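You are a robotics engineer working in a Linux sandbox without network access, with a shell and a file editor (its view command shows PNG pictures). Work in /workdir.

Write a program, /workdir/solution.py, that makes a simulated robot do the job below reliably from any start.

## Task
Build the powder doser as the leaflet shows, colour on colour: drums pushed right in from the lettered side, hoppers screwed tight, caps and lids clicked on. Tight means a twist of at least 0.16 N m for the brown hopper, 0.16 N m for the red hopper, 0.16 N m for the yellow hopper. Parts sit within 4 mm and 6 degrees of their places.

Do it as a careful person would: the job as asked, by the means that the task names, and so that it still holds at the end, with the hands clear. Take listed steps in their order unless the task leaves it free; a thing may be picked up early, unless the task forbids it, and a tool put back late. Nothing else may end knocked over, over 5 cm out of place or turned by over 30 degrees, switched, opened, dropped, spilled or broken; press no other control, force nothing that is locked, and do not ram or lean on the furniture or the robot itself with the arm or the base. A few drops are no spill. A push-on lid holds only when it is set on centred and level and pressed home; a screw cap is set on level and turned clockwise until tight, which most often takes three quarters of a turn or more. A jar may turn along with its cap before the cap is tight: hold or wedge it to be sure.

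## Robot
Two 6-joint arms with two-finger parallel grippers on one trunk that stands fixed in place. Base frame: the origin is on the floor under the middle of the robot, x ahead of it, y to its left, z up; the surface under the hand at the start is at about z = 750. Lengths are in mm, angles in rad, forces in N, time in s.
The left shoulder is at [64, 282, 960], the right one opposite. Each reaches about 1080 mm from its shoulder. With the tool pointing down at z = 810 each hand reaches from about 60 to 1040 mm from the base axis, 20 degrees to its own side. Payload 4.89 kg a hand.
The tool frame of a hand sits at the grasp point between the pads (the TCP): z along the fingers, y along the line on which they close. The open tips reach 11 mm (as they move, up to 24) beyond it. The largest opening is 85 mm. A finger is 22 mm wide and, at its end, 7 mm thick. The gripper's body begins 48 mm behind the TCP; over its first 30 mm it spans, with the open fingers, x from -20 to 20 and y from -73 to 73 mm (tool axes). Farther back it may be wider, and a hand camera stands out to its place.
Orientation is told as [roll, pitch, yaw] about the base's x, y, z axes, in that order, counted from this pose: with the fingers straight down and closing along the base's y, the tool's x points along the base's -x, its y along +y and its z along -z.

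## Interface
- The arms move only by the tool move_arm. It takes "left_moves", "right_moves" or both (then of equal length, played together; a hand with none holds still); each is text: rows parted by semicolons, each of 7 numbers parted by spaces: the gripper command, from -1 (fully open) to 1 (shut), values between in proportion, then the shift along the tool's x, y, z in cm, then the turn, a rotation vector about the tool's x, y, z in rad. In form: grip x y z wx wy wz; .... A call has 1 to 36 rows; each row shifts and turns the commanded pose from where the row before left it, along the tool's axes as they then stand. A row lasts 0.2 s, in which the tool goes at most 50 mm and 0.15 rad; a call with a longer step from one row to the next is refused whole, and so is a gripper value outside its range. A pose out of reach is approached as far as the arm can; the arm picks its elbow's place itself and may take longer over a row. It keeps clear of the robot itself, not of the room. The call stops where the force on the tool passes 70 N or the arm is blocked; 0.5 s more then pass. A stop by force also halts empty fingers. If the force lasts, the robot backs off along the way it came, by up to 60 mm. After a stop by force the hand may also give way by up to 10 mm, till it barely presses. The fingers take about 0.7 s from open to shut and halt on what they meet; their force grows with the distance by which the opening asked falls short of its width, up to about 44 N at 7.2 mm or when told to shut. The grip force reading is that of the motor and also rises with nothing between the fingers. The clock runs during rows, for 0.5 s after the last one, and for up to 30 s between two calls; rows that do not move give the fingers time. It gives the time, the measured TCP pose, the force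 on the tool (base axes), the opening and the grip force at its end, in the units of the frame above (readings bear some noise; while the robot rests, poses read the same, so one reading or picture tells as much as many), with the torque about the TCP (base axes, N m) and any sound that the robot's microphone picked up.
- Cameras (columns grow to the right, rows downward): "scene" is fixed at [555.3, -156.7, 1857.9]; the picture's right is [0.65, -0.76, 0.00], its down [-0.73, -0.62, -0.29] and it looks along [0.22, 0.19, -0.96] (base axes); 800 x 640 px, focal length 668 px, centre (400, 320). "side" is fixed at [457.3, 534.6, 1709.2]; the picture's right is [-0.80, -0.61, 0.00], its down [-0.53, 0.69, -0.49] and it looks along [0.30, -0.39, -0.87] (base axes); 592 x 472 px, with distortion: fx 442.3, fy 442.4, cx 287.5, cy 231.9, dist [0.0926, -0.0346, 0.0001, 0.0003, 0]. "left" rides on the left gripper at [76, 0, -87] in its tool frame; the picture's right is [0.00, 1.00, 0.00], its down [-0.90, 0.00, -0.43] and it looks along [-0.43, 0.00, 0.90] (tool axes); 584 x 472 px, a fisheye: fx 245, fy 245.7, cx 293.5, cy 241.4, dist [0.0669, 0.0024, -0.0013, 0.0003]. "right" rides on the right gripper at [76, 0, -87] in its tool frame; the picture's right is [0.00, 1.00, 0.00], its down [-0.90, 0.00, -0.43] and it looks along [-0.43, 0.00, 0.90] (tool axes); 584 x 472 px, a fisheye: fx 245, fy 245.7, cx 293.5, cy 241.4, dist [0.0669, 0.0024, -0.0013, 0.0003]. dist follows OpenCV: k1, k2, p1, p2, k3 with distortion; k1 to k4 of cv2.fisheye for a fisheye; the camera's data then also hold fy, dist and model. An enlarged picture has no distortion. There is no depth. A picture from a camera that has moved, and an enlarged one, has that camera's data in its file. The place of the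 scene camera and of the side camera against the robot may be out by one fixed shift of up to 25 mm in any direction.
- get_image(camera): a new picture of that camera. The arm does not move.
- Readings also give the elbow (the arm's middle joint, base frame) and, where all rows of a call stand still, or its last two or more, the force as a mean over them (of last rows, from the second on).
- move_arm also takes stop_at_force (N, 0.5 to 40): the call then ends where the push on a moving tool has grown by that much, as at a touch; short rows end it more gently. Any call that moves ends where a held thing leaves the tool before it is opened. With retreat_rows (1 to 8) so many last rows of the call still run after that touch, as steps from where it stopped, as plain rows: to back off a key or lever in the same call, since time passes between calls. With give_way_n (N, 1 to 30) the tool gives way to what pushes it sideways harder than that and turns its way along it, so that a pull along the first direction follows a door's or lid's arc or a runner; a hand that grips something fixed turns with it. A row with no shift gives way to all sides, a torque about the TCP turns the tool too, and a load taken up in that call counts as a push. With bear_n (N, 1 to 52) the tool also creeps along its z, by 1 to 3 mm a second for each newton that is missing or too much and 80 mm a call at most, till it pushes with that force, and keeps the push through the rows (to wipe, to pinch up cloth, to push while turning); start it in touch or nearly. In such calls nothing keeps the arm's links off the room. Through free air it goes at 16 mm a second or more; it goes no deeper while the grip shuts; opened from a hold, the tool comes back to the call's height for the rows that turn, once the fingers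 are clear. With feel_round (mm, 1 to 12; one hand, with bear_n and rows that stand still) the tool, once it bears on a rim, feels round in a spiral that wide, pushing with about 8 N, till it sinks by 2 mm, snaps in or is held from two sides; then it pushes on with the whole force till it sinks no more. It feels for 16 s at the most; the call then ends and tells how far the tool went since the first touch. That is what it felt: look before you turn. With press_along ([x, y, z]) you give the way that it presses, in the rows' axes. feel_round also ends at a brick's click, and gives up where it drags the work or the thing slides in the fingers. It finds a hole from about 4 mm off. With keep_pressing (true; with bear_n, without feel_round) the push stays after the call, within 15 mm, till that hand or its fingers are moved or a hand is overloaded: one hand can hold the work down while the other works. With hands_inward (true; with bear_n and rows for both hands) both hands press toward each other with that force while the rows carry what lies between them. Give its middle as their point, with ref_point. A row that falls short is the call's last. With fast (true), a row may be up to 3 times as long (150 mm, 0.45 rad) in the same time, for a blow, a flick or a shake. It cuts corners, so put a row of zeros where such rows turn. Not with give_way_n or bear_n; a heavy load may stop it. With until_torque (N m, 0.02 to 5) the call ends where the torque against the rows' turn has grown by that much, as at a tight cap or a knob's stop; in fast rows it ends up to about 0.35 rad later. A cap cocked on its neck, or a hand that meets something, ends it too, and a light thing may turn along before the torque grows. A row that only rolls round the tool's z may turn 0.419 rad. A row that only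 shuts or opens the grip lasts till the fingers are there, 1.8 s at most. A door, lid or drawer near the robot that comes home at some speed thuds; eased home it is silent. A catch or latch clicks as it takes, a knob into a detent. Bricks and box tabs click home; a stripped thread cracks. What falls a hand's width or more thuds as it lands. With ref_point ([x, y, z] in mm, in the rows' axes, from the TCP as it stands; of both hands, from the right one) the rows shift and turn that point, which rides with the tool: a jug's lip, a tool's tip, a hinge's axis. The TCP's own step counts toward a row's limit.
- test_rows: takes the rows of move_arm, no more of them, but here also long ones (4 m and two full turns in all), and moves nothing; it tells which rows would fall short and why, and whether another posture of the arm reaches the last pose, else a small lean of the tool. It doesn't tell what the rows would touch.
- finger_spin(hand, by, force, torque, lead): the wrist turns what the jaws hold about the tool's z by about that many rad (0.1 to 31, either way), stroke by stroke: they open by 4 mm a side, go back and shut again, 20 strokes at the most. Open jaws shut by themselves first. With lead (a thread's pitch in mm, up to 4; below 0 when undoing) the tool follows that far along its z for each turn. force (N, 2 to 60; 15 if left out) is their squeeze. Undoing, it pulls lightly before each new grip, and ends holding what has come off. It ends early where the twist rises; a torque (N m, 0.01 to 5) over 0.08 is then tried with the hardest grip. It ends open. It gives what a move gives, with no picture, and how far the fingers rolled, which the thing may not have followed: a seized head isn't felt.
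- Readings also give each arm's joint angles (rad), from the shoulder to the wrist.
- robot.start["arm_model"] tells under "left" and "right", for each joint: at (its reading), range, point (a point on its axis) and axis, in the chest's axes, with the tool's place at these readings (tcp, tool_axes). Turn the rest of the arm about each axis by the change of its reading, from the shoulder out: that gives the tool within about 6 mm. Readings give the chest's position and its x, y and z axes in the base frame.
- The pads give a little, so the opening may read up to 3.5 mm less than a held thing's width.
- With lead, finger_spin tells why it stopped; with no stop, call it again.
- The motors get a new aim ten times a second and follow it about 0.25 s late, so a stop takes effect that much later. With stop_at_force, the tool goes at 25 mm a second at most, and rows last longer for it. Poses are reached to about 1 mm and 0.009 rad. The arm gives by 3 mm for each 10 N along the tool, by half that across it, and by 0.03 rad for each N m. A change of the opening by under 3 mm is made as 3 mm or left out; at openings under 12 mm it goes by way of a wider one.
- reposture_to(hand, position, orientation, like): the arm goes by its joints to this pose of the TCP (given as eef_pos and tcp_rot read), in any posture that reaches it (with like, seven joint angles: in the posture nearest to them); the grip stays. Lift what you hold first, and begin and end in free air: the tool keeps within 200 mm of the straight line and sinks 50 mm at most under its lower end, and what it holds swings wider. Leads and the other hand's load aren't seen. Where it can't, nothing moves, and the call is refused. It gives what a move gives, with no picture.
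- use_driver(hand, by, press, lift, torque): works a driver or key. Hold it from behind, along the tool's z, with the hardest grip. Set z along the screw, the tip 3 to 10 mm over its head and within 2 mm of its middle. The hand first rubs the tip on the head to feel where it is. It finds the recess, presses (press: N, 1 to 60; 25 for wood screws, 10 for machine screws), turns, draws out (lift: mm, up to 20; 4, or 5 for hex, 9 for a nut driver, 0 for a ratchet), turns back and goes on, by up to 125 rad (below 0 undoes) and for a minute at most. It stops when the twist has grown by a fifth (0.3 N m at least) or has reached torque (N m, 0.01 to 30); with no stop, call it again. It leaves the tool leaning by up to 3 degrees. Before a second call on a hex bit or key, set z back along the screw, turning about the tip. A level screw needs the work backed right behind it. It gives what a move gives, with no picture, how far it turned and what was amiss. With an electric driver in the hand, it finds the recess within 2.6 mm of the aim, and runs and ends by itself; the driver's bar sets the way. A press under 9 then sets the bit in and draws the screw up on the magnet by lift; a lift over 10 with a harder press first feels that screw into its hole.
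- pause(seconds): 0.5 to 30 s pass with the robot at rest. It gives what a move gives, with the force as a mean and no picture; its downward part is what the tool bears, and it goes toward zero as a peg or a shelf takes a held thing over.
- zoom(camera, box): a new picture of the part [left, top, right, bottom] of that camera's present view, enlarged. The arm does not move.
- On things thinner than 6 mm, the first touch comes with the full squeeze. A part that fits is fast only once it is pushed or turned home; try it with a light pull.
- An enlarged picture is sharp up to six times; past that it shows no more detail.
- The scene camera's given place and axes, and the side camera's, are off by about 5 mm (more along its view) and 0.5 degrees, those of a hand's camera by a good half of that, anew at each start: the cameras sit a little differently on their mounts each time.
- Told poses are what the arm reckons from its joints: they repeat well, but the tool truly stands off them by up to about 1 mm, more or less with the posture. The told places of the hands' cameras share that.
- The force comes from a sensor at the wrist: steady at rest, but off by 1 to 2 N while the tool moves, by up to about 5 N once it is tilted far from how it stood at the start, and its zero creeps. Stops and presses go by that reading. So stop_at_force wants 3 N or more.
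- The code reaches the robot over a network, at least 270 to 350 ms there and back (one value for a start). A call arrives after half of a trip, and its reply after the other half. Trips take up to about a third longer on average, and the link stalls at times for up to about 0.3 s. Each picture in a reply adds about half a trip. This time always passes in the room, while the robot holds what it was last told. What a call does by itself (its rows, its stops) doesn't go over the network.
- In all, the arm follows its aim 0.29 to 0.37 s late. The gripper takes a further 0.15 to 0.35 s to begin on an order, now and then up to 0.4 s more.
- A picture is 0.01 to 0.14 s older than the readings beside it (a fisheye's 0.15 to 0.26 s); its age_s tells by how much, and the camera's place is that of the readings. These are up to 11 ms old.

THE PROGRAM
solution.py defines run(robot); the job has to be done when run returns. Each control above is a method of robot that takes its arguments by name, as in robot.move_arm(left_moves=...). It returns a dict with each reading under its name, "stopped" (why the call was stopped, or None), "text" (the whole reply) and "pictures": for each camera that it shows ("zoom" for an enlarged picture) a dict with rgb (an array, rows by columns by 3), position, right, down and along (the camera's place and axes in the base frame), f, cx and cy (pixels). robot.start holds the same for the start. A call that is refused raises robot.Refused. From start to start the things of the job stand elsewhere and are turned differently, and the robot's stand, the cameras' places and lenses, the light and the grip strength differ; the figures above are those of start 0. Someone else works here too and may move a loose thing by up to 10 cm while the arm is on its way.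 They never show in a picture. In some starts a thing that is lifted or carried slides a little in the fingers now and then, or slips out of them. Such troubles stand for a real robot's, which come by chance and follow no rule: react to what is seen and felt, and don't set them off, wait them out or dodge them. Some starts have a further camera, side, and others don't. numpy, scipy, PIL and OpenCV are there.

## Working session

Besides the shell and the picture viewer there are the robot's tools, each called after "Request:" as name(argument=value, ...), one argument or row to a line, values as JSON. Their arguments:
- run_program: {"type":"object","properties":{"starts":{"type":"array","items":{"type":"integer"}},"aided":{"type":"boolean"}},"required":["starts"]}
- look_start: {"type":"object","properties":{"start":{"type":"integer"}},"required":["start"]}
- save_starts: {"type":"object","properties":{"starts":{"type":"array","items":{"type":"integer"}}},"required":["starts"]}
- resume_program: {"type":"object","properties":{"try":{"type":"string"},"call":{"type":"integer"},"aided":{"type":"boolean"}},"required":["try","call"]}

Start 0 reads:
time_s: 0.0
left_eef_pos: [613.5, 302.0, 997.8]
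left_tcp_rot: [0.0, 0.0, 0.0]
left_wrist_force: [0.0, 0.0, 0.0]
left_wrist_torque: [0.0, 0.0, 0.0]
left_finger_gap: 85.1
left_finger_force: 0.0
left_joint angles: [-0.03, 0.195, 0.0, 1.733, 1.929, 1.571, -0.03]
left_elbow: [142.9, 415.1, 1376.9]
right_eef_pos: [587.2, -194.8, 1074.8]
right_tcp_rot: [0.0, 0.002, 0.0]
right_wrist_force: [0.0, 0.0, 0.0]
right_wrist_torque: [0.0, 0.0, 0.0]
right_finger_gap: 85.1
right_finger_force: 0.1
right_joint angles: [0.168, 0.168, 0.0, 1.564, 1.73, 1.571, 0.168]
right_elbow: [128.0, -401.1, 1379.0]
chest position: [0.0, 0.1, 959.9]
chest axes: [[1.0, -0.0002, 0.0], [0.0002, 1.0, 0.0], [0.0, 0.0, 1.0]]
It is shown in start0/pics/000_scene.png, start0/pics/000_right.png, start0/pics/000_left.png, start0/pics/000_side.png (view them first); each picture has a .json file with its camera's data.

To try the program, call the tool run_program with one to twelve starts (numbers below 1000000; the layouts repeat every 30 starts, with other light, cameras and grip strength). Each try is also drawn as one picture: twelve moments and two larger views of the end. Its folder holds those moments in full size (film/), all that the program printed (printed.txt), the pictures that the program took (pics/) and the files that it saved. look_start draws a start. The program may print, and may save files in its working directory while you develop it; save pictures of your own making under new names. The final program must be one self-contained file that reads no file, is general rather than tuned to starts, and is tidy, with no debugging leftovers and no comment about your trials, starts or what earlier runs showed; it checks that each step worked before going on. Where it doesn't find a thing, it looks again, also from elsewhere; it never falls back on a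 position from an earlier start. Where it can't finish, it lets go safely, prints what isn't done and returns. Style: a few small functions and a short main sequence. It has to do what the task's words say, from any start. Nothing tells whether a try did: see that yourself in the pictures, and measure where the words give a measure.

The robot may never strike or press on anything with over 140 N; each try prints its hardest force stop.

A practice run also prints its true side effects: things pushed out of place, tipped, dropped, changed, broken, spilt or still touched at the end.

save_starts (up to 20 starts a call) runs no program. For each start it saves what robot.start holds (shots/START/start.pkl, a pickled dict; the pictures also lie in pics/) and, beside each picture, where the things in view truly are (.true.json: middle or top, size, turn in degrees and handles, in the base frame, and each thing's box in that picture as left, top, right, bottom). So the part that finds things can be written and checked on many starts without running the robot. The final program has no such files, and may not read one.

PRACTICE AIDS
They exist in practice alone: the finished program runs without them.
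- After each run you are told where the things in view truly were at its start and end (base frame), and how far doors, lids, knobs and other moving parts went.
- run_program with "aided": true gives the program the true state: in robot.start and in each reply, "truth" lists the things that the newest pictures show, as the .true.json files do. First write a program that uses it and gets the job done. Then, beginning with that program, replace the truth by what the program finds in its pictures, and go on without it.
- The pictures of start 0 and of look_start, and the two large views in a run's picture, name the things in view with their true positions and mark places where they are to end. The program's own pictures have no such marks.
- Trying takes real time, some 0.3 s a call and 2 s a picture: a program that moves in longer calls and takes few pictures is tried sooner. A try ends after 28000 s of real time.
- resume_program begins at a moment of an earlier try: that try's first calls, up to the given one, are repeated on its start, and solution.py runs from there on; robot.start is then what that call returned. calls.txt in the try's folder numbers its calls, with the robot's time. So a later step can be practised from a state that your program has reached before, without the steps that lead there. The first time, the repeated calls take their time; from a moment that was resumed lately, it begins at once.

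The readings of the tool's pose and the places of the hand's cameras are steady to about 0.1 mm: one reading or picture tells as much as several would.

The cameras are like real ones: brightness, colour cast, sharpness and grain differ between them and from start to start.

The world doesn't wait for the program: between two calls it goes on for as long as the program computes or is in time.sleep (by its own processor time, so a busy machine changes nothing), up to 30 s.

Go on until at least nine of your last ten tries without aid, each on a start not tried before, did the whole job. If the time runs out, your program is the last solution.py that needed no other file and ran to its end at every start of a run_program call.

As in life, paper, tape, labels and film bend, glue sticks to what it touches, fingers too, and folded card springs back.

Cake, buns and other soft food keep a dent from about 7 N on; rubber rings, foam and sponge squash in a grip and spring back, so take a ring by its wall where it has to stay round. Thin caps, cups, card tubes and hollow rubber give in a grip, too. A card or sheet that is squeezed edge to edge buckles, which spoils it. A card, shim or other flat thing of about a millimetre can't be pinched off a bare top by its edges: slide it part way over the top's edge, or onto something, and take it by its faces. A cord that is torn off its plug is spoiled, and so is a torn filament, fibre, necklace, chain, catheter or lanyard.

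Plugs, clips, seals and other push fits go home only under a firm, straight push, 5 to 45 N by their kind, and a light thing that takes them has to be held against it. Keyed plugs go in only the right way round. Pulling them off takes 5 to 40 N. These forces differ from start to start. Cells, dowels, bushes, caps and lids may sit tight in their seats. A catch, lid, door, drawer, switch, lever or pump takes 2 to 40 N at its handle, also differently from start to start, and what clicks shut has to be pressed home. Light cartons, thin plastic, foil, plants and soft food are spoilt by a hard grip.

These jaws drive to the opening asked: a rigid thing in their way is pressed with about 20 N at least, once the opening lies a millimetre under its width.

```bash
cd /workdir; ls -laR . | head -60; for f in start0/pics/*.json; do echo $f; cat $f; echo; done; nproc; free -g; python3 -V
```

```text
.:
total 16
drwxr-xr-x  4 agent agent 4096 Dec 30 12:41 .
drwxr-xr-x 22 root  root  4096 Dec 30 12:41 ..
drwxr-xr-x  2 agent agent 4096 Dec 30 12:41 pics
drwxr-xr-x  3 agent agent 4096 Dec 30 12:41 start0

./pics:
total 8
drwxr-xr-x 2 agent agent 4096 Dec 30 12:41 .
drwxr-xr-x 4 agent agent 4096 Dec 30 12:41 ..

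./start0:
total 12
drwxr-xr-x 3 agent agent 4096 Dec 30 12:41 .
drwxr-xr-x 4 agent agent 4096 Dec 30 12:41 ..
drwxr-xr-x 2 agent agent 4096 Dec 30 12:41 pics

./start0/pics:
total 1848
drwxr-xr-x 2 agent agent   4096 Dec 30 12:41 .
drwxr-xr-x 3 agent agent   4096 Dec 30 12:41 ..
-rw-r--r-- 1 agent agent    268 Jan  1  1970 000_left.json
-rw-r--r-- 1 agent agent 332987 Jan  1  1970 000_left.png
-rw-r--r-- 1 agent agent    270 Jan  1  1970 000_right.json
-rw-r--r-- 1 agent agent 395796 Jan  1  1970 000_right.png
-rw-r--r-- 1 agent agent    196 Jan  1  1970 000_scene.json
-rw-r--r-- 1 agent agent 720272 Jan  1  1970 000_scene.png
-rw-r--r-- 1 agent agent    275 Jan  1  1970 000_side.json
-rw-r--r-- 1 agent agent 413091 Jan  1  1970 000_side.png
start0/pics/000_left.json
{"position": [536.3, 301.7, 1084.8], "right": [0.0002, 1.0, 0.001], "down": [0.9026, -0.0005, 0.4304], "along": [0.4304, 0.0008, -0.9026], "f": 245.0, "cx": 293.5, "cy": 241.4, "fy": 245.7, "dist": [0.0669, 0.0024, -0.0013, 0.0003], "model": "fisheye", "age_s": 0.241}
start0/pics/000_right.json
{"position": [510.0, -194.8, 1161.2], "right": [-0.0003, 1.0, 0.0004], "down": [0.9035, 0.0001, 0.4285], "along": [0.4285, 0.0006, -0.9035], "f": 245.0, "cx": 293.5, "cy": 241.4, "fy": 245.7, "dist": [0.0669, 0.0024, -0.0013, 0.0003], "model": "fisheye", "age_s": 0.242}
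start0/pics/000_scene.json
{"position": [555.3, -156.7, 1857.9], "right": [0.6522, -0.758, 0.0], "down": [-0.7258, -0.6245, -0.2884], "along": [0.2186, 0.1881, -0.9575], "f": 668.2, "cx": 400.0, "cy": 320.0, "age_s": 0.088}
start0/pics/000_side.json
{"position": [457.3, 534.6, 1709.2], "right": [-0.7951, -0.6065, 0.0], "down": [-0.5291, 0.6937, -0.4887], "along": [0.2964, -0.3886, -0.8724], "f": 442.3, "cx": 287.5, "cy": 231.9, "fy": 442.4, "dist": [0.0926, -0.0346, 0.0001, 0.0003, 0], "model": "radial", "age_s": 0.074}
2
               total        used        free      shared  buff/cache   available
Mem:               3           0           3           0           0           3
Swap:              0           0           0
Python 3.13.15
```

View /workdir/start0/pics/000_scene.png

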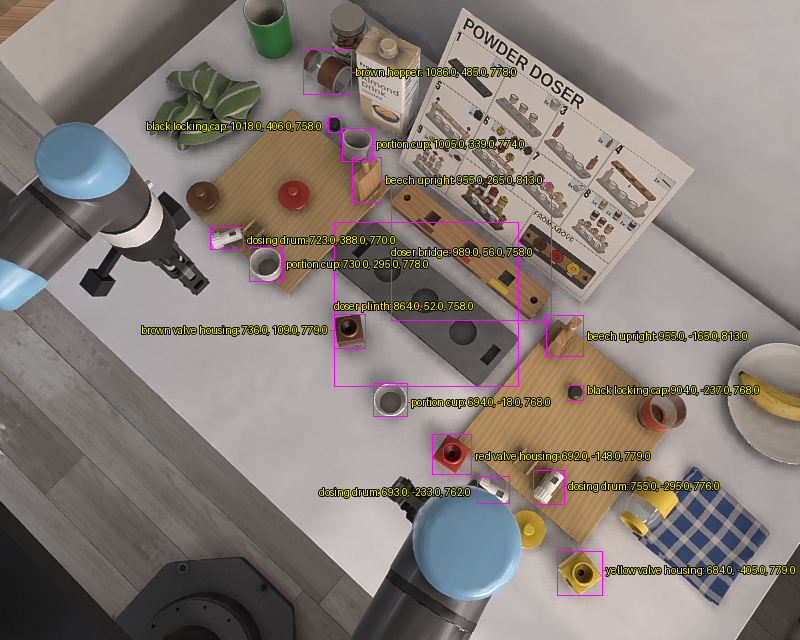

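View /workdir/start0/pics/000_right.png

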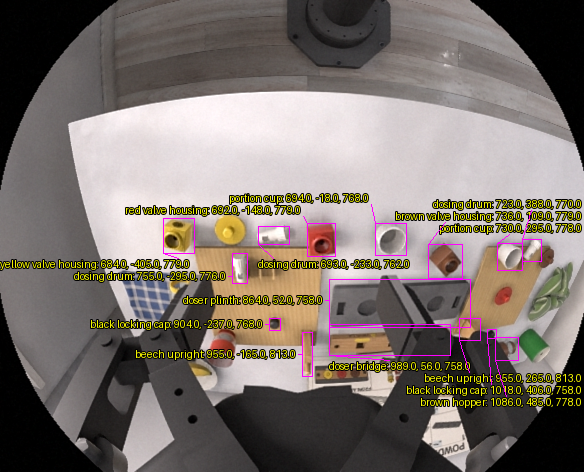

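View /workdir/start0/pics/000_left.png

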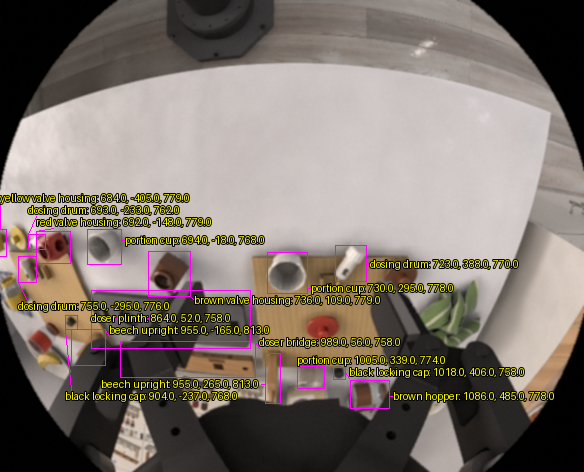

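View /workdir/start0/pics/000_side.png

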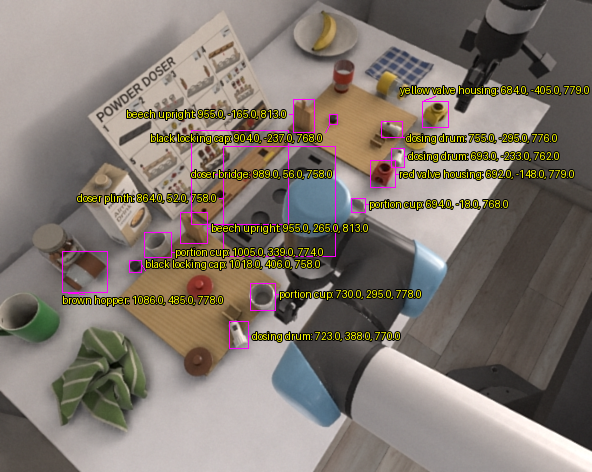

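Request:
save_starts(
  starts=[0,1,2,3,4,5,6,7,8,9,10,11,12,13,14,15,16,17,18,19],
)

```text
shots/0: start.pkl, pics/000_scene.true.json, pics/000_right.true.json, pics/000_left.true.json, pics/000_side.true.json
shots/1: start.pkl, pics/000_scene.true.json, pics/000_right.true.json, pics/000_left.true.json, pics/000_side.true.json
shots/2: start.pkl, pics/000_scene.true.json, pics/000_right.true.json, pics/000_left.true.json, pics/000_side.true.json
shots/3: start.pkl, pics/000_scene.true.json, pics/000_right.true.json, pics/000_left.true.json, pics/000_side.true.json
shots/4: start.pkl, pics/000_scene.true.json, pics/000_right.true.json, pics/000_left.true.json, pics/000_side.true.json
shots/5: start.pkl, pics/000_scene.true.json, pics/000_right.true.json, pics/000_left.true.json, pics/000_side.true.json
shots/6: start.pkl, pics/000_scene.true.json, pics/000_right.true.json, pics/000_left.true.json, pics/000_side.true.json
shots/7: start.pkl, pics/000_scene.true.json, pics/000_right.true.json, pics/000_left.true.json, pics/000_side.true.json
shots/8: start.pkl, pics/000_scene.true.json, pics/000_right.true.json, pics/000_left.true.json, pics/000_side.true.json
shots/9: start.pkl, pics/000_scene.true.json, pics/000_right.true.json, pics/000_left.true.json, pics/000_side.true.json
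shots/10: start.pkl, pics/000_scene.true.json, pics/000_right.true.json, pics/000_left.true.json, pics/000_side.true.json
shots/11: start.pkl, pics/000_scene.true.json, pics/000_right.true.json, pics/000_left.true.json, pics/000_side.true.json
shots/12: start.pkl, pics/000_scene.true.json, pics/000_right.true.json, pics/000_left.true.json, pics/000_side.true.json
shots/13: start.pkl, pics/000_scene.true.json, pics/000_right.true.json, pics/000_left.true.json, pics/000_side.true.json
shots/14: start.pkl, pics/000_scene.true.json, pics/000_right.true.json, pics/000_left.true.json, pics/000_side.true.json
shots/15: start.pkl, pics/000_scene.true.json, pics/000_right.true.json, pics/000_left.true.json, pics/000_side.true.json
shots/16: start.pkl, pics/000_scene.true.json, pics/000_right.true.json, pics/000_left.true.json, pics/000_side.true.json
shots/17: start.pkl, pics/000_scene.true.json, pics/000_right.true.json, pics/000_left.true.json, pics/000_side.true.json
shots/18: start.pkl, pics/000_scene.true.json, pics/000_right.true.json, pics/000_left.true.json, pics/000_side.true.json
shots/19: start.pkl, pics/000_scene.true.json, pics/000_right.true.json, pics/000_left.true.json, pics/000_side.true.json
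```

```bash
cd /workdir; ls -R shots | head -40; pip list 2>/dev/null
```

```text
shots:
0
1
10
11
12
13
14
15
16
17
18
19
2
3
4
5
6
7
8
9

shots/0:
pics
start.pkl

shots/0/pics:
000_left.json
000_left.png
000_left.true.json
000_right.json
000_right.png
000_right.true.json
000_scene.json
000_scene.png
000_scene.true.json
000_side.json
000_side.png
000_side.true.json
```

```bash
cd /workdir; cat shots/0/pics/000_scene.true.json; echo; python3 -c "
import pickle
d=pickle.load(open('shots/0/start.pkl','rb'))
for k,v in d.items():
    if k=='pictures':
        for c,p in v.items(): print(c,{a:(b if a!='rgb' else b.shape) for a,b in p.items()})
    else: print(k,v)
"; python3 -c "
import numpy,scipy,cv2,PIL;print(numpy.__version__,scipy.__version__,cv2.__version__,PIL.__version__)"; which gcc g++ cc
```

```text
{"time_s": 0.0, "things": [{"name": "doser plinth", "centre": [864.0, 52.0, 758.0], "size": [330.0, 110.0, 16.0], "yaw": -90.0, "tilt": 0, "foot_top_z": [750.0, 766.0], "box": [334, 222, 518, 386]}, {"name": "doser bridge", "centre": [989.0, 56.0, 758.0], "size": [324.0, 56.0, 16.0], "yaw": -91.0, "tilt": 0, "foot_top_z": [750.0, 766.0], "box": [391, 182, 551, 320]}, {"name": "beech upright", "centre": [955.0, 265.0, 813.0], "size": [16.0, 54.0, 106.0], "yaw": -90.0, "tilt": 0, "foot_top_z": [760.0, 865.0], "box": [352, 157, 381, 202]}, {"name": "beech upright", "centre": [955.0, -165.0, 813.0], "size": [16.0, 54.0, 106.0], "yaw": -90.0, "tilt": 0, "foot_top_z": [760.0, 865.0], "box": [546, 315, 583, 356]}, {"name": "portion cup", "centre": [730.0, 295.0, 778.0], "size": [53.0, 53.0, 36.0], "yaw": 104.0, "tilt": 0, "foot_top_z": [760.0, 796.0], "box": [249, 247, 282, 281]}, {"name": "brown valve housing", "centre": [736.0, 109.0, 779.0], "size": [44.0, 44.0, 58.0],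 "yaw": 140.0, "tilt": 0, "foot_top_z": [750.0, 808.0], "box": [334, 314, 365, 348]}, {"name": "dosing drum", "centre": [723.0, 388.0, 770.0], "size": [26.0, 53.0, 26.0], "yaw": -118.0, "tilt": 0, "foot_top_z": [757.0, 783.0], "box": [210, 227, 243, 249]}, {"name": "portion cup", "centre": [1005.0, 339.0, 774.0], "size": [53.0, 53.0, 36.0], "yaw": 64.0, "tilt": 19, "foot_top_z": [745.0, 803.0], "box": [342, 128, 372, 161]}, {"name": "red valve housing", "centre": [692.0, -148.0, 779.0], "size": [44.0, 44.0, 58.0], "yaw": -174.0, "tilt": 0, "foot_top_z": [750.0, 808.0], "box": [432, 434, 471, 474]}, {"name": "dosing drum", "centre": [693.0, -233.0, 762.0], "size": [26.0, 53.0, 26.0], "yaw": -166.0, "tilt": 5, "foot_top_z": [747.0, 777.0], "box": [477, 476, 509, 503]}, {"name": "portion cup", "centre": [694.0, -18.0, 768.0], "size": [53.0, 53.0, 36.0], "yaw": -156.0, "tilt": 0, "foot_top_z": [750.0, 786.0], "box": [373, 383, 407, 416]}, {"name": "yellow valve housing", "centre": [684.0, -405.0, 779.0], "size": [44.0, 44.0, 58.0], "yaw": -105.0, "tilt": 0, "foot_top_z": [750.0, 808.0], "box": [557, 551, 602, 595]}, {"name": "dosing drum", "centre": [755.0, -295.0, 776.0], "size": [26.0, 53.0, 26.0], "yaw": -90.0, "tilt": 0, "foot_top_z": [763.0, 789.0], "box": [533, 470, 564, 504]}, {"name": "black locking cap", "centre": [1018.0, 406.0, 758.0], "size": [22.0, 22.0, 17.0], "yaw": 152.0, "tilt": 0, "foot_top_z": [750.0, 767.0], "box": [328, 117, 341, 132]}, {"name": "black locking cap", "centre": [904.0, -237.0, 768.0], "size": [22.0, 22.0, 17.0], "yaw": -69.0, "tilt": 0, "foot_top_z": [760.0, 777.0], "box": [567, 385, 583, 400]}, {"name": "brown hopper", "centre": [1086.0, 485.0, 778.0], "size": [56.0, 56.0, 78.0], "yaw": -175.0, "tilt": 90, "foot_top_z": [748.0, 809.0], "box":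 [303, 49, 351, 94]}]}
stopped None
text time_s: 0.0
left_eef_pos: [613.5, 302.0, 997.8]
left_tcp_rot: [0.0, 0.0, 0.0]
left_wrist_force: [0.0, 0.0, 0.0]
left_wrist_torque: [0.0, 0.0, 0.0]
left_finger_gap: 85.1
left_finger_force: 0.0
left_joint angles: [-0.03, 0.195, 0.0, 1.733, 1.929, 1.571, -0.03]
left_elbow: [142.9, 415.1, 1376.9]
right_eef_pos: [587.2, -194.8, 1074.8]
right_tcp_rot: [0.0, 0.002, 0.0]
right_wrist_force: [0.0, 0.0, 0.0]
right_wrist_torque: [0.0, 0.0, 0.0]
right_finger_gap: 85.1
right_finger_force: 0.1
right_joint angles: [0.168, 0.168, 0.0, 1.564, 1.73, 1.571, 0.168]
right_elbow: [128.0, -401.1, 1379.0]
chest position: [0.0, 0.1, 959.9]
chest axes: [[1.0, -0.0002, 0.0], [0.0002, 1.0, 0.0], [0.0, 0.0, 1.0]]
time_s 0.0
left_eef_pos [613.5, 302.0, 997.8]
left_tcp_rot [0.0, 0.0, 0.0]
left_wrist_force [0.0, 0.0, 0.0]
left_wrist_torque [0.0, 0.0, 0.0]
left_finger_gap 85.1
left_finger_force 0.0
left_joint angles [-0.03, 0.195, 0.0, 1.733, 1.929, 1.571, -0.03]
left_elbow [142.9, 415.1, 1376.9]
right_eef_pos [587.2, -194.8, 1074.8]
right_tcp_rot [0.0, 0.002, 0.0]
right_wrist_force [0.0, 0.0, 0.0]
right_wrist_torque [0.0, 0.0, 0.0]
right_finger_gap 85.1
right_finger_force 0.1
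right_joint angles [0.168, 0.168, 0.0, 1.564, 1.73, 1.571, 0.168]
right_elbow [128.0, -401.1, 1379.0]
chest position [0.0, 0.1, 959.9]
chest axes [[1.0, -0.0002, 0.0], [0.0002, 1.0, 0.0], [0.0, 0.0, 1.0]]
scene {'position': array([ 555.3, -156.7, 1857.9]), 'right': array([ 0.6522, -0.758 ,  0.    ]), 'down': array([-0.7258, -0.6245, -0.2884]), 'along': array([ 0.2186,  0.1881, -0.9575]), 'f': 668.2, 'cx': 400.0, 'cy': 320.0, 'age_s': 0.088, 'rgb': (640, 800, 3)}
right {'position': array([ 510. , -194.8, 1161.2]), 'right': array([-3.e-04,  1.e+00,  4.e-04]), 'down': array([9.035e-01, 1.000e-04, 4.285e-01]), 'along': array([ 4.285e-01,  6.000e-04, -9.035e-01]), 'f': 245.0, 'cx': 293.5, 'cy': 241.4, 'fy': 245.7, 'dist': array([ 0.0669,  0.0024, -0.0013,  0.0003]), 'model': 'fisheye', 'age_s': 0.242, 'rgb': (472, 584, 3)}
left {'position': array([ 536.3,  301.7, 1084.8]), 'right': array([2.e-04, 1.e+00, 1.e-03]), 'down': array([ 9.026e-01, -5.000e-04,  4.304e-01]), 'along': array([ 4.304e-01,  8.000e-04, -9.026e-01]), 'f': 245.0, 'cx': 293.5, 'cy': 241.4, 'fy': 245.7, 'dist': array([ 0.0669,  0.0024, -0.0013,  0.0003]), 'model': 'fisheye', 'age_s': 0.241, 'rgb': (472, 584, 3)}
side {'position': array([ 457.3,  534.6, 1709.2]), 'right': array([-0.7951, -0.6065,  0.    ]), 'down': array([-0.5291,  0.6937, -0.4887]), 'along': array([ 0.2964, -0.3886, -0.8724]), 'f': 442.3, 'cx': 287.5, 'cy': 231.9, 'fy': 442.4, 'dist': array([ 0.0926, -0.0346,  0.0001,  0.0003,  0.    ]), 'model': 'radial', 'age_s': 0.074, 'rgb': (472, 592, 3)}
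arm_model {'left': {'at': [-0.0295, 0.19495, 0.0, 1.73276, 1.92824, 1.57062, -0.0295], 'range': [[-2.96706, 2.96706], [-1.65806, 1.95477], [0.0, 0.0], [0.03491, 2.86234], [-1.15192, 4.76475], [-2.96706, 2.96706], [-3.05433, 3.05433]], 'point': [[60.0, 420.0, 0.0], [64.1, 282.1, 0.0], [64.1, 282.1, 0.0], [142.5, 415.4, 416.9], [509.6, 426.3, 280.0], [513.4, 299.3, 280.0], [613.4, 302.3, 180.0]], 'axis': [[0.0, 0.0, -1.0], [-0.0295, 0.9996, 0.0], [0.0, 0.0, 0.0], [-0.0295, 0.9996, 0.0], [0.0295, -0.9996, 0.0], [0.9996, 0.0295, 0.0006], [-0.0006, 0.0002, 1.0]], 'slides': [False, False, False, False, False, False, False], 'tcp': [613.5, 302.2, 38.0], 'tool_axes': [[-1.0, 0.0001, -0.0006], [0.0001, 1.0, -0.0002], [0.0006, -0.0002, -1.0]]}, 'right': {'at': [0.1679, 0.16703, 0.0, 1.56329, 1.7291, 1.57115, 0.16755], 'range': [[-2.96706, 2.96706], [-1.65806, 1.95477], [0.0, 0.0], [0.03491, 2.86234], [-1.15192, 4.76475], [-2.96706, 2.96706], [-3.05433, 3.05433]], 'point': [[60.0, -420.0, 0.0], [36.9, -283.9, 0.0], [36.9, -283.9, 0.0], [128.5, -401.3, 419.1], [510.1, -336.6, 356.8], [488.9, -211.4, 356.8], [587.4, -194.7, 256.7]], 'axis': [[0.0, 0.0, 1.0], [-0.1671, 0.9859, 0.0], [0.0, 0.0, 0.0], [-0.1671, 0.9859, 0.0], [0.1671, -0.9859, 0.0], [-0.9859, -0.1671, 0.0012], [-0.0012, -0.0006, -1.0]], 'slides': [False, False, False, False, False, False, False], 'tcp': [587.2, -194.8, 114.6], 'tool_axes': [[-1.0, -0.0004, 0.0012], [-0.0004, 1.0, -0.0006], [-0.0012, -0.0006, -1.0]]}}
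2.3.5 1.16.1 4.12.0 12.3.0which: no gcc in (/usr/local/sbin:/usr/local/bin:/usr/sbin:/usr/bin:/sbin:/bin)
which: no g++ in (/usr/local/sbin:/usr/local/bin:/usr/sbin:/usr/bin:/sbin:/bin)
which: no cc in (/usr/local/sbin:/usr/local/bin:/usr/sbin:/usr/bin:/sbin:/bin)
```

View /workdir/shots/0/pics/000_scene.png

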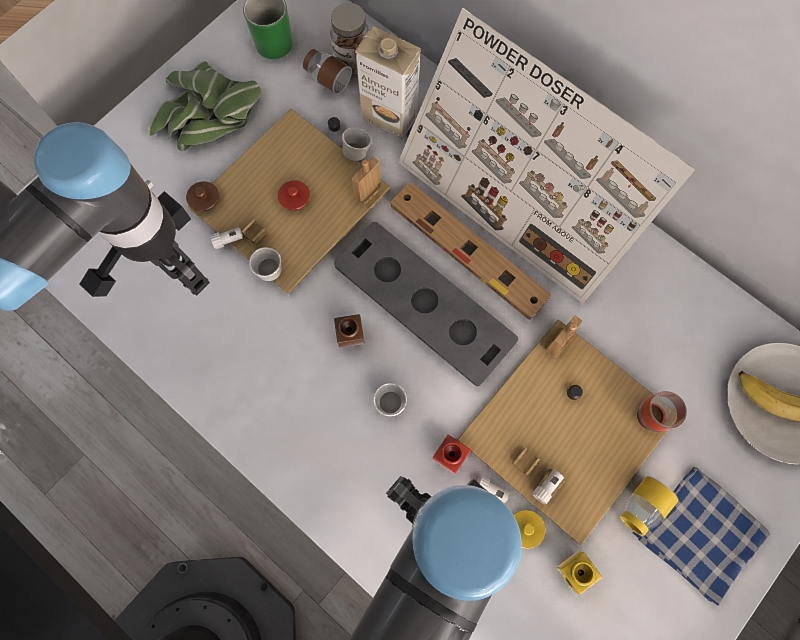

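```bash
cd /workdir; cat > solution.py <<'EOF'
import numpy as np
from PIL import Image
def run(robot):
    for i,box in enumerate([[390,0,710,310],[430,20,570,130],[530,70,690,200],[400,100,540,240],[500,160,660,310],
        [170,170,320,300],[290,30,420,210],[320,170,560,400],[420,420,620,610],[530,300,700,450],[600,450,720,560]]):
        r=robot.zoom(camera="scene",box=box)
        p=r["pictures"]["zoom"]
        print(i,p["rgb"].shape,{k:v for k,v in p.items() if k!="rgb"})
    print(r.keys()); print(r["text"])
    print([m for m in dir(robot) if not m.startswith("_")])
    print(robot.start.get("truth"))
EOF
python3 -c "
from PIL import Image
ims=[Image.open(f'shots/{i}/pics/000_scene.png') for i in range(20)]
for k in range(5):
    W=Image.new('RGB',(1600,1280))
    for j in range(4): W.paste(ims[4*k+j],((j%2)*800,(j//2)*640))
    W.save(f'/tmp/m{k}.png')
"
```

```text
(no output)
```

Request:
run_program(
  starts=[0],
  aided=true,
)

```text
start 0: the program ran to its end; ended at 5 s after 11 calls; force stops 0; side effects: none; picture: runs/002_start0/film.png
truly, at the start (base frame, mm): doser plinth middle [864.0, 52.0, 758.0], turned -90.0 degrees; doser bridge middle [989.0, 56.0, 758.0], turned -91.0 degrees; beech upright middle [955.0, 265.0, 813.0], turned -90.0 degrees; beech upright middle [955.0, -165.0, 813.0], turned -90.0 degrees; portion cup middle [730.0, 295.0, 778.0], turned 104.0 degrees; brown valve housing middle [736.0, 109.0, 779.0], turned 140.0 degrees; dosing drum middle [723.0, 388.0, 770.0], turned -118.0 degrees; portion cup middle [1005.0, 339.0, 774.0], turned 64.0 degrees; red valve housing middle [692.0, -148.0, 779.0], turned -174.0 degrees; dosing drum middle [693.0, -233.0, 762.0], turned -166.0 degrees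; portion cup middle [694.0, -18.0, 768.0], turned -156.0 degrees; yellow valve housing middle [684.0, -405.0, 779.0], turned -105.0 degrees; dosing drum middle [755.0, -295.0, 776.0], turned -90.0 degrees; black locking cap middle [1018.0, 406.0, 758.0], turned 152.0 degrees; black locking cap middle [904.0, -237.0, 768.0], turned -69.0 degrees; brown hopper middle [1086.0, 485.0, 778.0], turned -175.0 degrees
truly, at the end (base frame, mm): doser plinth middle [864.0, 52.0, 758.0], turned -90.0 degrees; doser bridge middle [989.0, 56.0, 758.0], turned -91.0 degrees; beech upright middle [955.0, 265.0, 813.0], turned -90.0 degrees; beech upright middle [955.0, -165.0, 813.0], turned -90.0 degrees; portion cup middle [730.0, 295.0, 778.0], turned 104.0 degrees; brown valve housing middle [736.0, 109.0, 779.0], turned 140.0 degrees; dosing drum middle [723.0, 388.0, 770.0], turned -118.0 degrees; portion cup middle [1005.0, 339.0, 774.0], turned 64.0 degrees; red valve housing middle [692.0, -148.0, 779.0], turned -174.0 degrees; dosing drum middle [693.0, -233.0, 762.0], turned -166.0 degrees; portion cup middle [694.0, -18.0, 768.0], turned -156.0 degrees; yellow valve housing middle [684.0, -405.0, 779.0], turned -105.0 degrees; dosing drum middle [755.0, -295.0, 776.0], turned -90.0 degrees; black locking cap middle [1018.0, 406.0, 758.0], turned 152.0 degrees; black locking cap middle [904.0, -237.0, 768.0], turned -69.0 degrees; brown hopper middle [1086.0, 485.0, 778.0], turned -175.0 degrees
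age_s': 0.06}
dict_keys(['stopped', 'text', '5.82 times; it has an f, cx and cy of its own', 'truth', 'pictures'])
5.82 times; it has an f, cx and cy of its own
['Refused', 'start']
[{'name': 'doser plinth', 'centre': [864.0, 52.0, 758.0], 'size': [330.0, 110.0, 16.0], 'yaw': -90.0, 'tilt': 0, 'foot_top_z': [750.0, 766.0]}, {'name': 'doser bridge', 'centre': [989.0, 56.0, 758.0], 'size': [324.0, 56.0, 16.0], 'yaw': -91.0, 'tilt': 0, 'foot_top_z': [750.0, 766.0]}, {'name': 'beech upright', 'centre': [955.0, 265.0, 813.0], 'size': [16.0, 54.0, 106.0], 'yaw': -90.0, 'tilt': 0, 'foot_top_z': [760.0, 865.0]}, {'name': 'beech upright', 'centre': [955.0, -165.0, 813.0], 'size': [16.0, 54.0, 106.0], 'yaw': -90.0, 'tilt': 0, 'foot_top_z': [760.0, 865.0]}, {'name': 'portion cup', 'centre': [730.0, 295.0, 778.0], 'size': [53.0, 53.0, 36.0], 'yaw': 104.0, 'tilt': 0, 'foot_top_z': [760.0, 796.0]}, {'name': 'brown valve housing', 'centre': [736.0, 109.0, 779.0], 'size': [44.0, 44.0, 58.0], 'yaw': 140.0, 'tilt': 0, 'foot_top_z': [750.0, 808.0]}, {'name': 'dosing drum', 'centre': [723.0, 388.0, 770.0], 'size': [26.0, 53.0, 26.0], 'yaw': -118.0, 'tilt': 0, 'foot_top_z': [757.0, 783.0]}, {'name': 'portion cup', 'centre': [1005.0, 339.0, 774.0], 'size': [53.0, 53.0, 36.0], 'yaw': 64.0, 'tilt': 19, 'foot_top_z': [745.0, 803.0]}, {'name': 'red valve housing', 'centre': [692.0, -148.0, 779.0], 'size': [44.0, 44.0, 58.0], 'yaw': -174.0, 'tilt': 0, 'foot_top_z': [750.0, 808.0]}, {'name': 'dosing drum', 'centre': [693.0, -233.0, 762.0], 'size': [26.0, 53.0, 26.0], 'yaw': -166.0, 'tilt': 5, 'foot_top_z': [747.0, 777.0]}, {'name': 'portion cup', 'centre': [694.0, -18.0, 768.0], 'size': [53.0, 53.0, 36.0], 'yaw': -156.0, 'tilt': 0, 'foot_top_z': [750.0, 786.0]}, {'name': 'yellow valve housing', 'centre':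 [684.0, -405.0, 779.0], 'size': [44.0, 44.0, 58.0], 'yaw': -105.0, 'tilt': 0, 'foot_top_z': [750.0, 808.0]}, {'name': 'dosing drum', 'centre': [755.0, -295.0, 776.0], 'size': [26.0, 53.0, 26.0], 'yaw': -90.0, 'tilt': 0, 'foot_top_z': [763.0, 789.0]}, {'name': 'black locking cap', 'centre': [1018.0, 406.0, 758.0], 'size': [22.0, 22.0, 17.0], 'yaw': 152.0, 'tilt': 0, 'foot_top_z': [750.0, 767.0]}, {'name': 'black locking cap', 'centre': [904.0, -237.0, 768.0], 'size': [22.0, 22.0, 17.0], 'yaw': -69.0, 'tilt': 0, 'foot_top_z': [760.0, 777.0]}, {'name': 'brown hopper', 'centre': [1086.0, 485.0, 778.0], 'size': [56.0, 56.0, 78.0], 'yaw': -175.0, 'tilt': 90, 'foot_top_z': [748.0, 809.0]}]
```

```bash
cd /workdir; ls -R runs/002_start0; cat runs/002_start0/printed.txt | cut -c1-400; cat runs/002_start0/calls.txt
```

```text
runs/002_start0:
calls.txt
film
film.png
pics
printed.txt
solution.py

runs/002_start0/film:
00_0s.png
01_0s.png
02_0s.png
03_0s.png
04_0s.png
05_0s.png
06_5s.png
07_5s.png
08_5s.png
09_5s.png
10_5s.png
11_5s.png

runs/002_start0/pics:
000_left.json
000_left.png
000_right.json
000_right.png
000_scene.json
000_scene.png
000_side.json
000_side.png
001_zoom.json
001_zoom.png
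002_zoom.json
002_zoom.png
003_zoom.json
003_zoom.png
004_zoom.json
004_zoom.png
005_zoom.json
005_zoom.png
006_zoom.json
006_zoom.png
007_zoom.json
007_zoom.png
008_zoom.json
008_zoom.png
009_zoom.json
009_zoom.png
010_zoom.json
010_zoom.png
011_zoom.json
011_zoom.png
0 (640, 800, 3) {'position': array([ 555.3, -156.7, 1857.9]), 'right': array([ 0.6522, -0.758 ,  0.    ]), 'down': array([-0.7258, -0.6245, -0.2884]), 'along': array([ 0.2186,  0.1881, -0.9575]), 'f': 1379.5, 'cx': 90.3, 'cy': 660.6, 'age_s': 0.079}
1 (640, 800, 3) {'position': array([ 555.3, -156.7, 1857.9]), 'right': array([ 0.6522, -0.758 ,  0.    ]), 'down': array([-0.7258, -0.6245, -0.2884]), 'along': array([ 0.2186,  0.1881, -0.9575]), 'f': 3818.2, 'cx': -171.4, 'cy': 1720.0, 'age_s': 0.074}
2 (640, 800, 3) {'position': array([ 555.3, -156.7, 1857.9]), 'right': array([ 0.6522, -0.758 ,  0.    ]), 'down': array([-0.7258, -0.6245, -0.2884]), 'along': array([ 0.2186,  0.1881, -0.9575]), 'f': 3289.5, 'cx': -633.8, 'cy': 1230.8, 'age_s': 0.059}
3 (640, 800, 3) {'position': array([ 555.3, -156.7, 1857.9]), 'right': array([ 0.6522, -0.758 ,  0.    ]), 'down': array([-0.7258, -0.6245, -0.2884]), 'along': array([ 0.2186,  0.1881, -0.9575]), 'f': 3054.5, 'cx': 80.0, 'cy': 1005.7, 'age_s': 0.12}
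4 (640, 800, 3) {'position': array([ 555.3, -156.7, 1857.9]), 'right': array([ 0.6522, -0.758 ,  0.    ]), 'down': array([-0.7258, -0.6245, -0.2884]), 'along': array([ 0.2186,  0.1881, -0.9575]), 'f': 2850.9, 'cx': -368.0, 'cy': 682.7, 'age_s': 0.116}
5 (640, 800, 3) {'position': array([ 555.3, -156.7, 1857.9]), 'right': array([ 0.6522, -0.758 ,  0.    ]), 'down': array([-0.7258, -0.6245, -0.2884]), 'along': array([ 0.2186,  0.1881, -0.9575]), 'f': 3289.5, 'cx': 1163.1, 'cy': 738.5, 'age_s': 0.064}
6 (640, 800, 3) {'position': array([ 555.3, -156.7, 1857.9]), 'right': array([ 0.6522, -0.758 ,  0.    ]), 'down': array([-0.7258, -0.6245, -0.2884]), 'along': array([ 0.2186,  0.1881, -0.9575]), 'f': 2375.7, 'cx': 560.0, 'cy': 1031.1, 'age_s': 0.059}
7 (640, 800, 3) {'position': array([ 555.3, -156.7, 1857.9]), 'right': array([ 0.6522, -0.758 ,  0.    ]), 'down': array([-0.7258, -0.6245, -0.2884]), 'along': array([ 0.2186,  0.1881, -0.9575]), 'f': 1859.3, 'cx': 288.7, 'cy': 417.4, 'age_s': 0.121}
8 (640, 800, 3) {'position': array([ 555.3, -156.7, 1857.9]), 'right': array([ 0.6522, -0.758 ,  0.    ]), 'down': array([-0.7258, -0.6245, -0.2884]), 'along': array([ 0.2186,  0.1881, -0.9575]), 'f': 2250.7, 'cx': -4.2, 'cy': -336.8, 'age_s': 0.116}
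9 (640, 800, 3) {'position': array([ 555.3, -156.7, 1857.9]), 'right': array([ 0.6522, -0.758 ,  0.    ]), 'down': array([-0.7258, -0.6245, -0.2884]), 'along': array([ 0.2186,  0.1881, -0.9575]), 'f': 2850.9, 'cx': -517.3, 'cy': 85.3, 'age_s': 0.121}
10 (640, 800, 3) {'position': array([ 555.3, -156.7, 1857.9]), 'right': array([ 0.6522, -0.758 ,  0.    ]), 'down': array([-0.7258, -0.6245, -0.2884]), 'along': array([ 0.2186,  0.1881, -0.9575]), 'f': 3887.6, 'cx': -1112.7, 'cy': -756.4, 'age_s': 0.06}
dict_keys(['stopped', 'text', '5.82 times; it has an f, cx and cy of its own', 'truth', 'pictures'])
5.82 times; it has an f, cx and cy of its own
['Refused', 'start']
[{'name': 'doser plinth', 'centre': [864.0, 52.0, 758.0], 'size': [330.0, 110.0, 16.0], 'yaw': -90.0, 'tilt': 0, 'foot_top_z': [750.0, 766.0]}, {'name': 'doser bridge', 'centre': [989.0, 56.0, 758.0], 'size': [324.0, 56.0, 16.0], 'yaw': -91.0, 'tilt': 0, 'foot_top_z': [750.0, 766.0]}, {'name': 'beech upright', 'centre': [955.0, 265.0, 813.0], 'size': [16.0, 54.0, 106.0], 'yaw': -90.0, 'tilt': 0, '
1 0.2 s zoom
2 0.7 s zoom
3 1.1 s zoom
4 1.6 s zoom
5 2.0 s zoom
6 2.5 s zoom
7 3.0 s zoom
8 3.4 s zoom
9 3.9 s zoom
10 4.3 s zoom
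11 4.8 s zoom
```

View /workdir/runs/002_start0/pics/001_zoom.png

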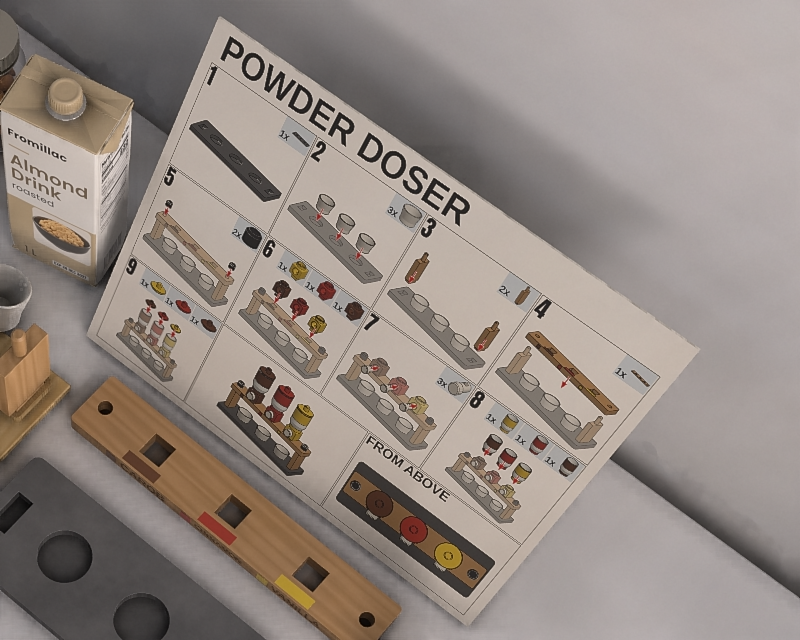

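View /workdir/runs/002_start0/pics/002_zoom.png

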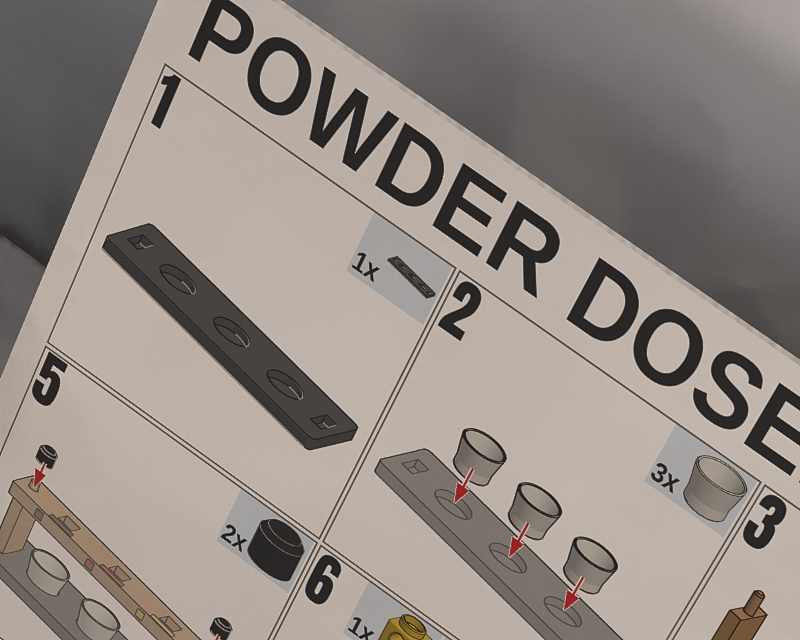

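View /workdir/runs/002_start0/pics/003_zoom.png

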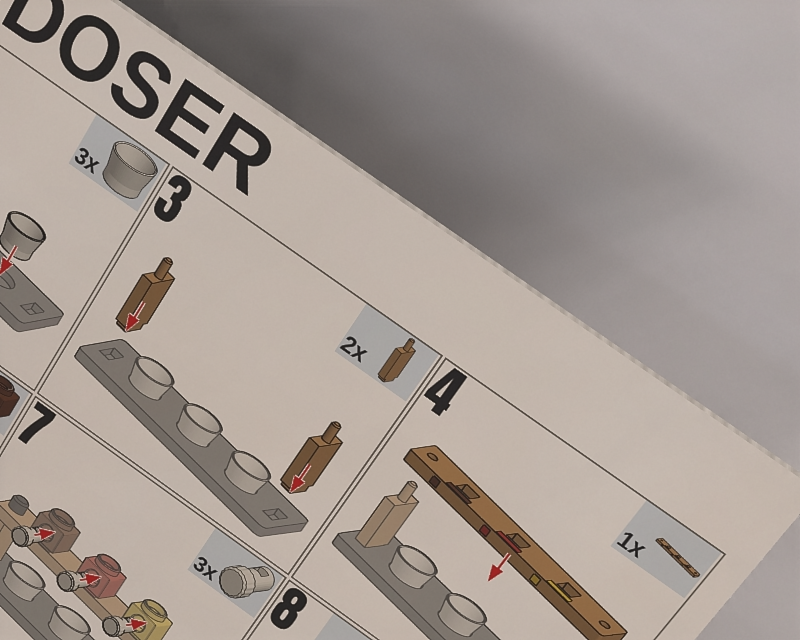

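View /workdir/runs/002_start0/pics/004_zoom.png

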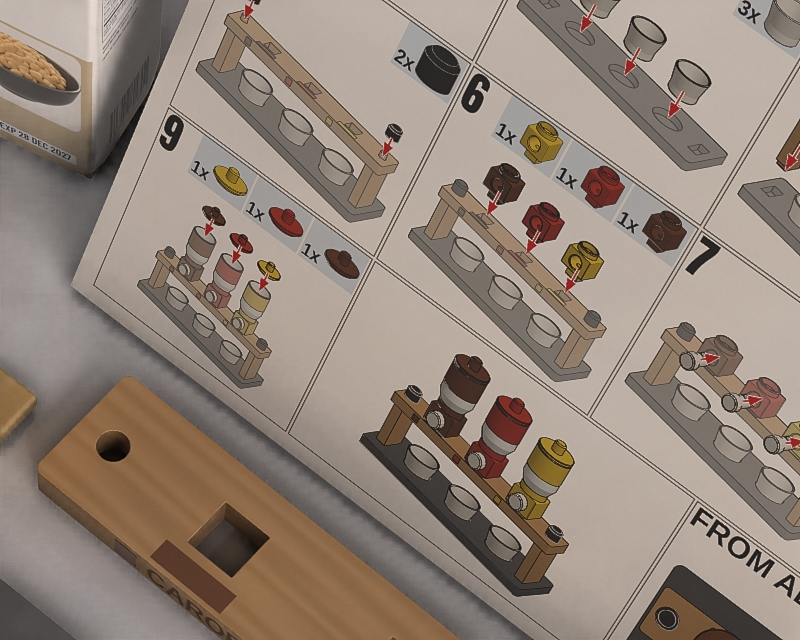

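View /workdir/runs/002_start0/pics/005_zoom.png

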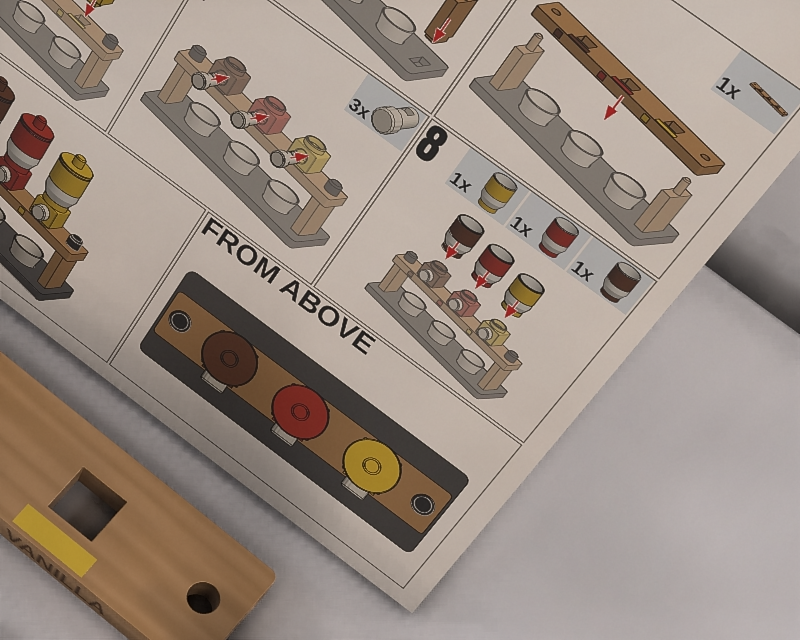

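View /workdir/runs/002_start0/film.png

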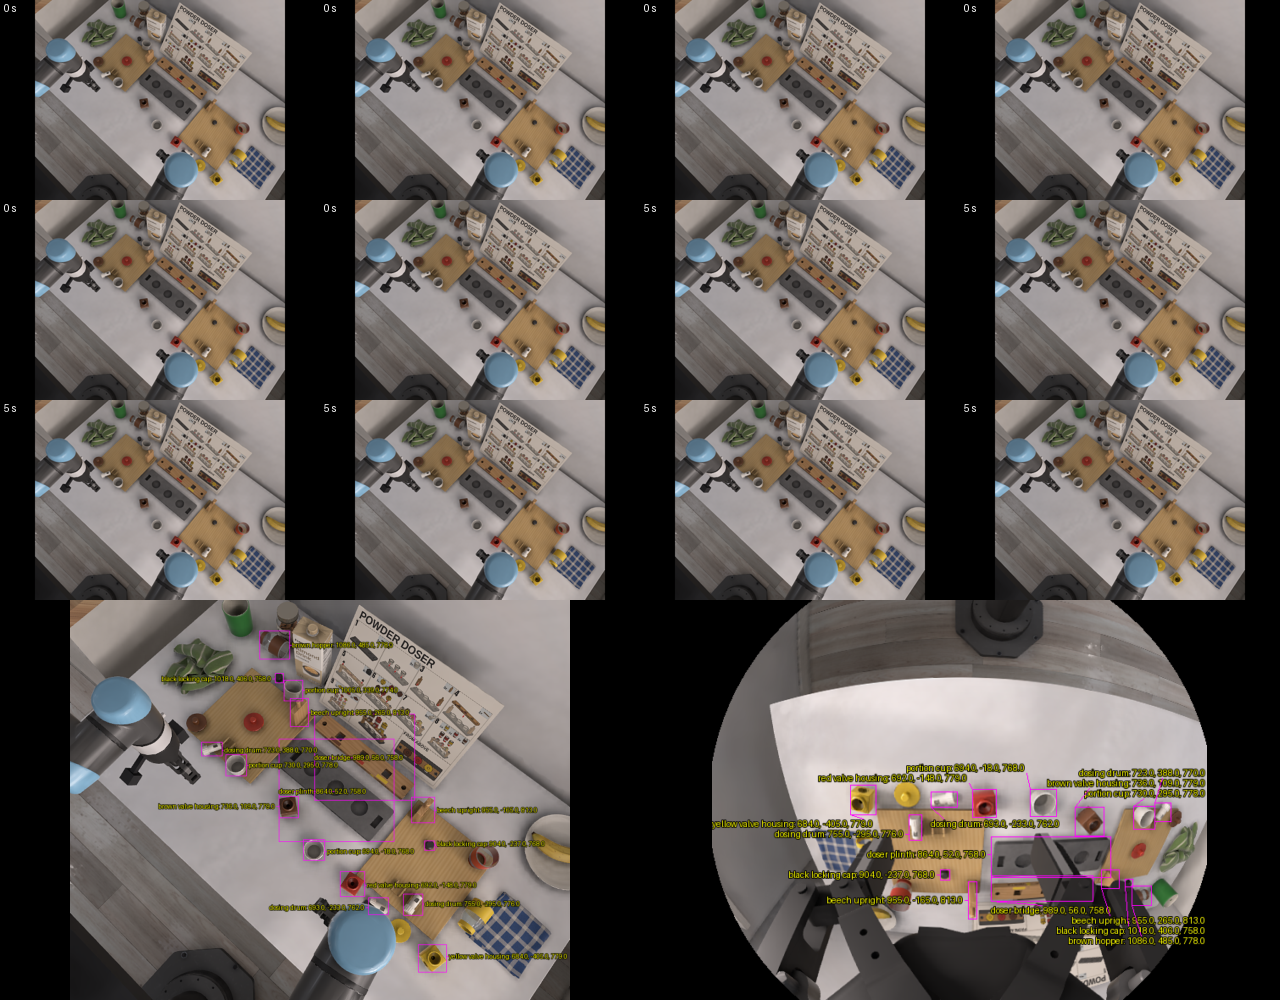

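View /workdir/runs/002_start0/pics/006_zoom.png

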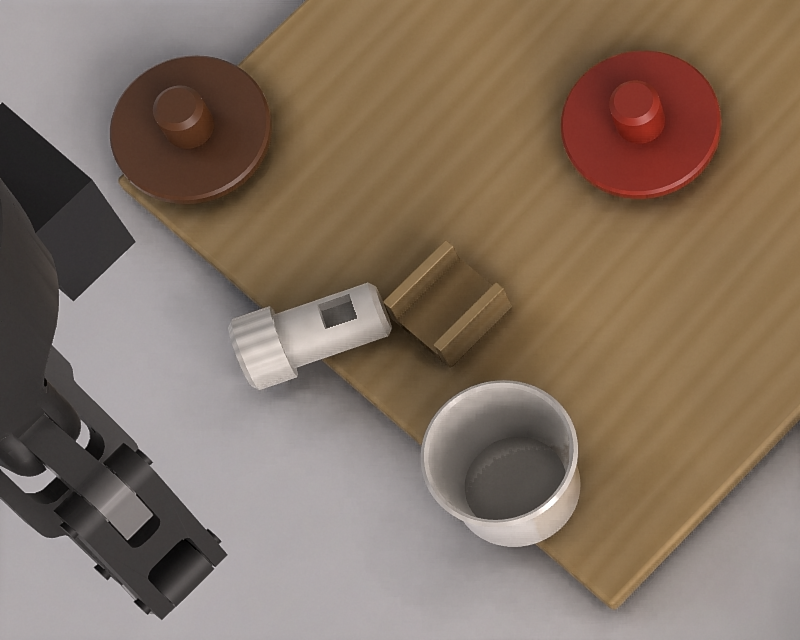

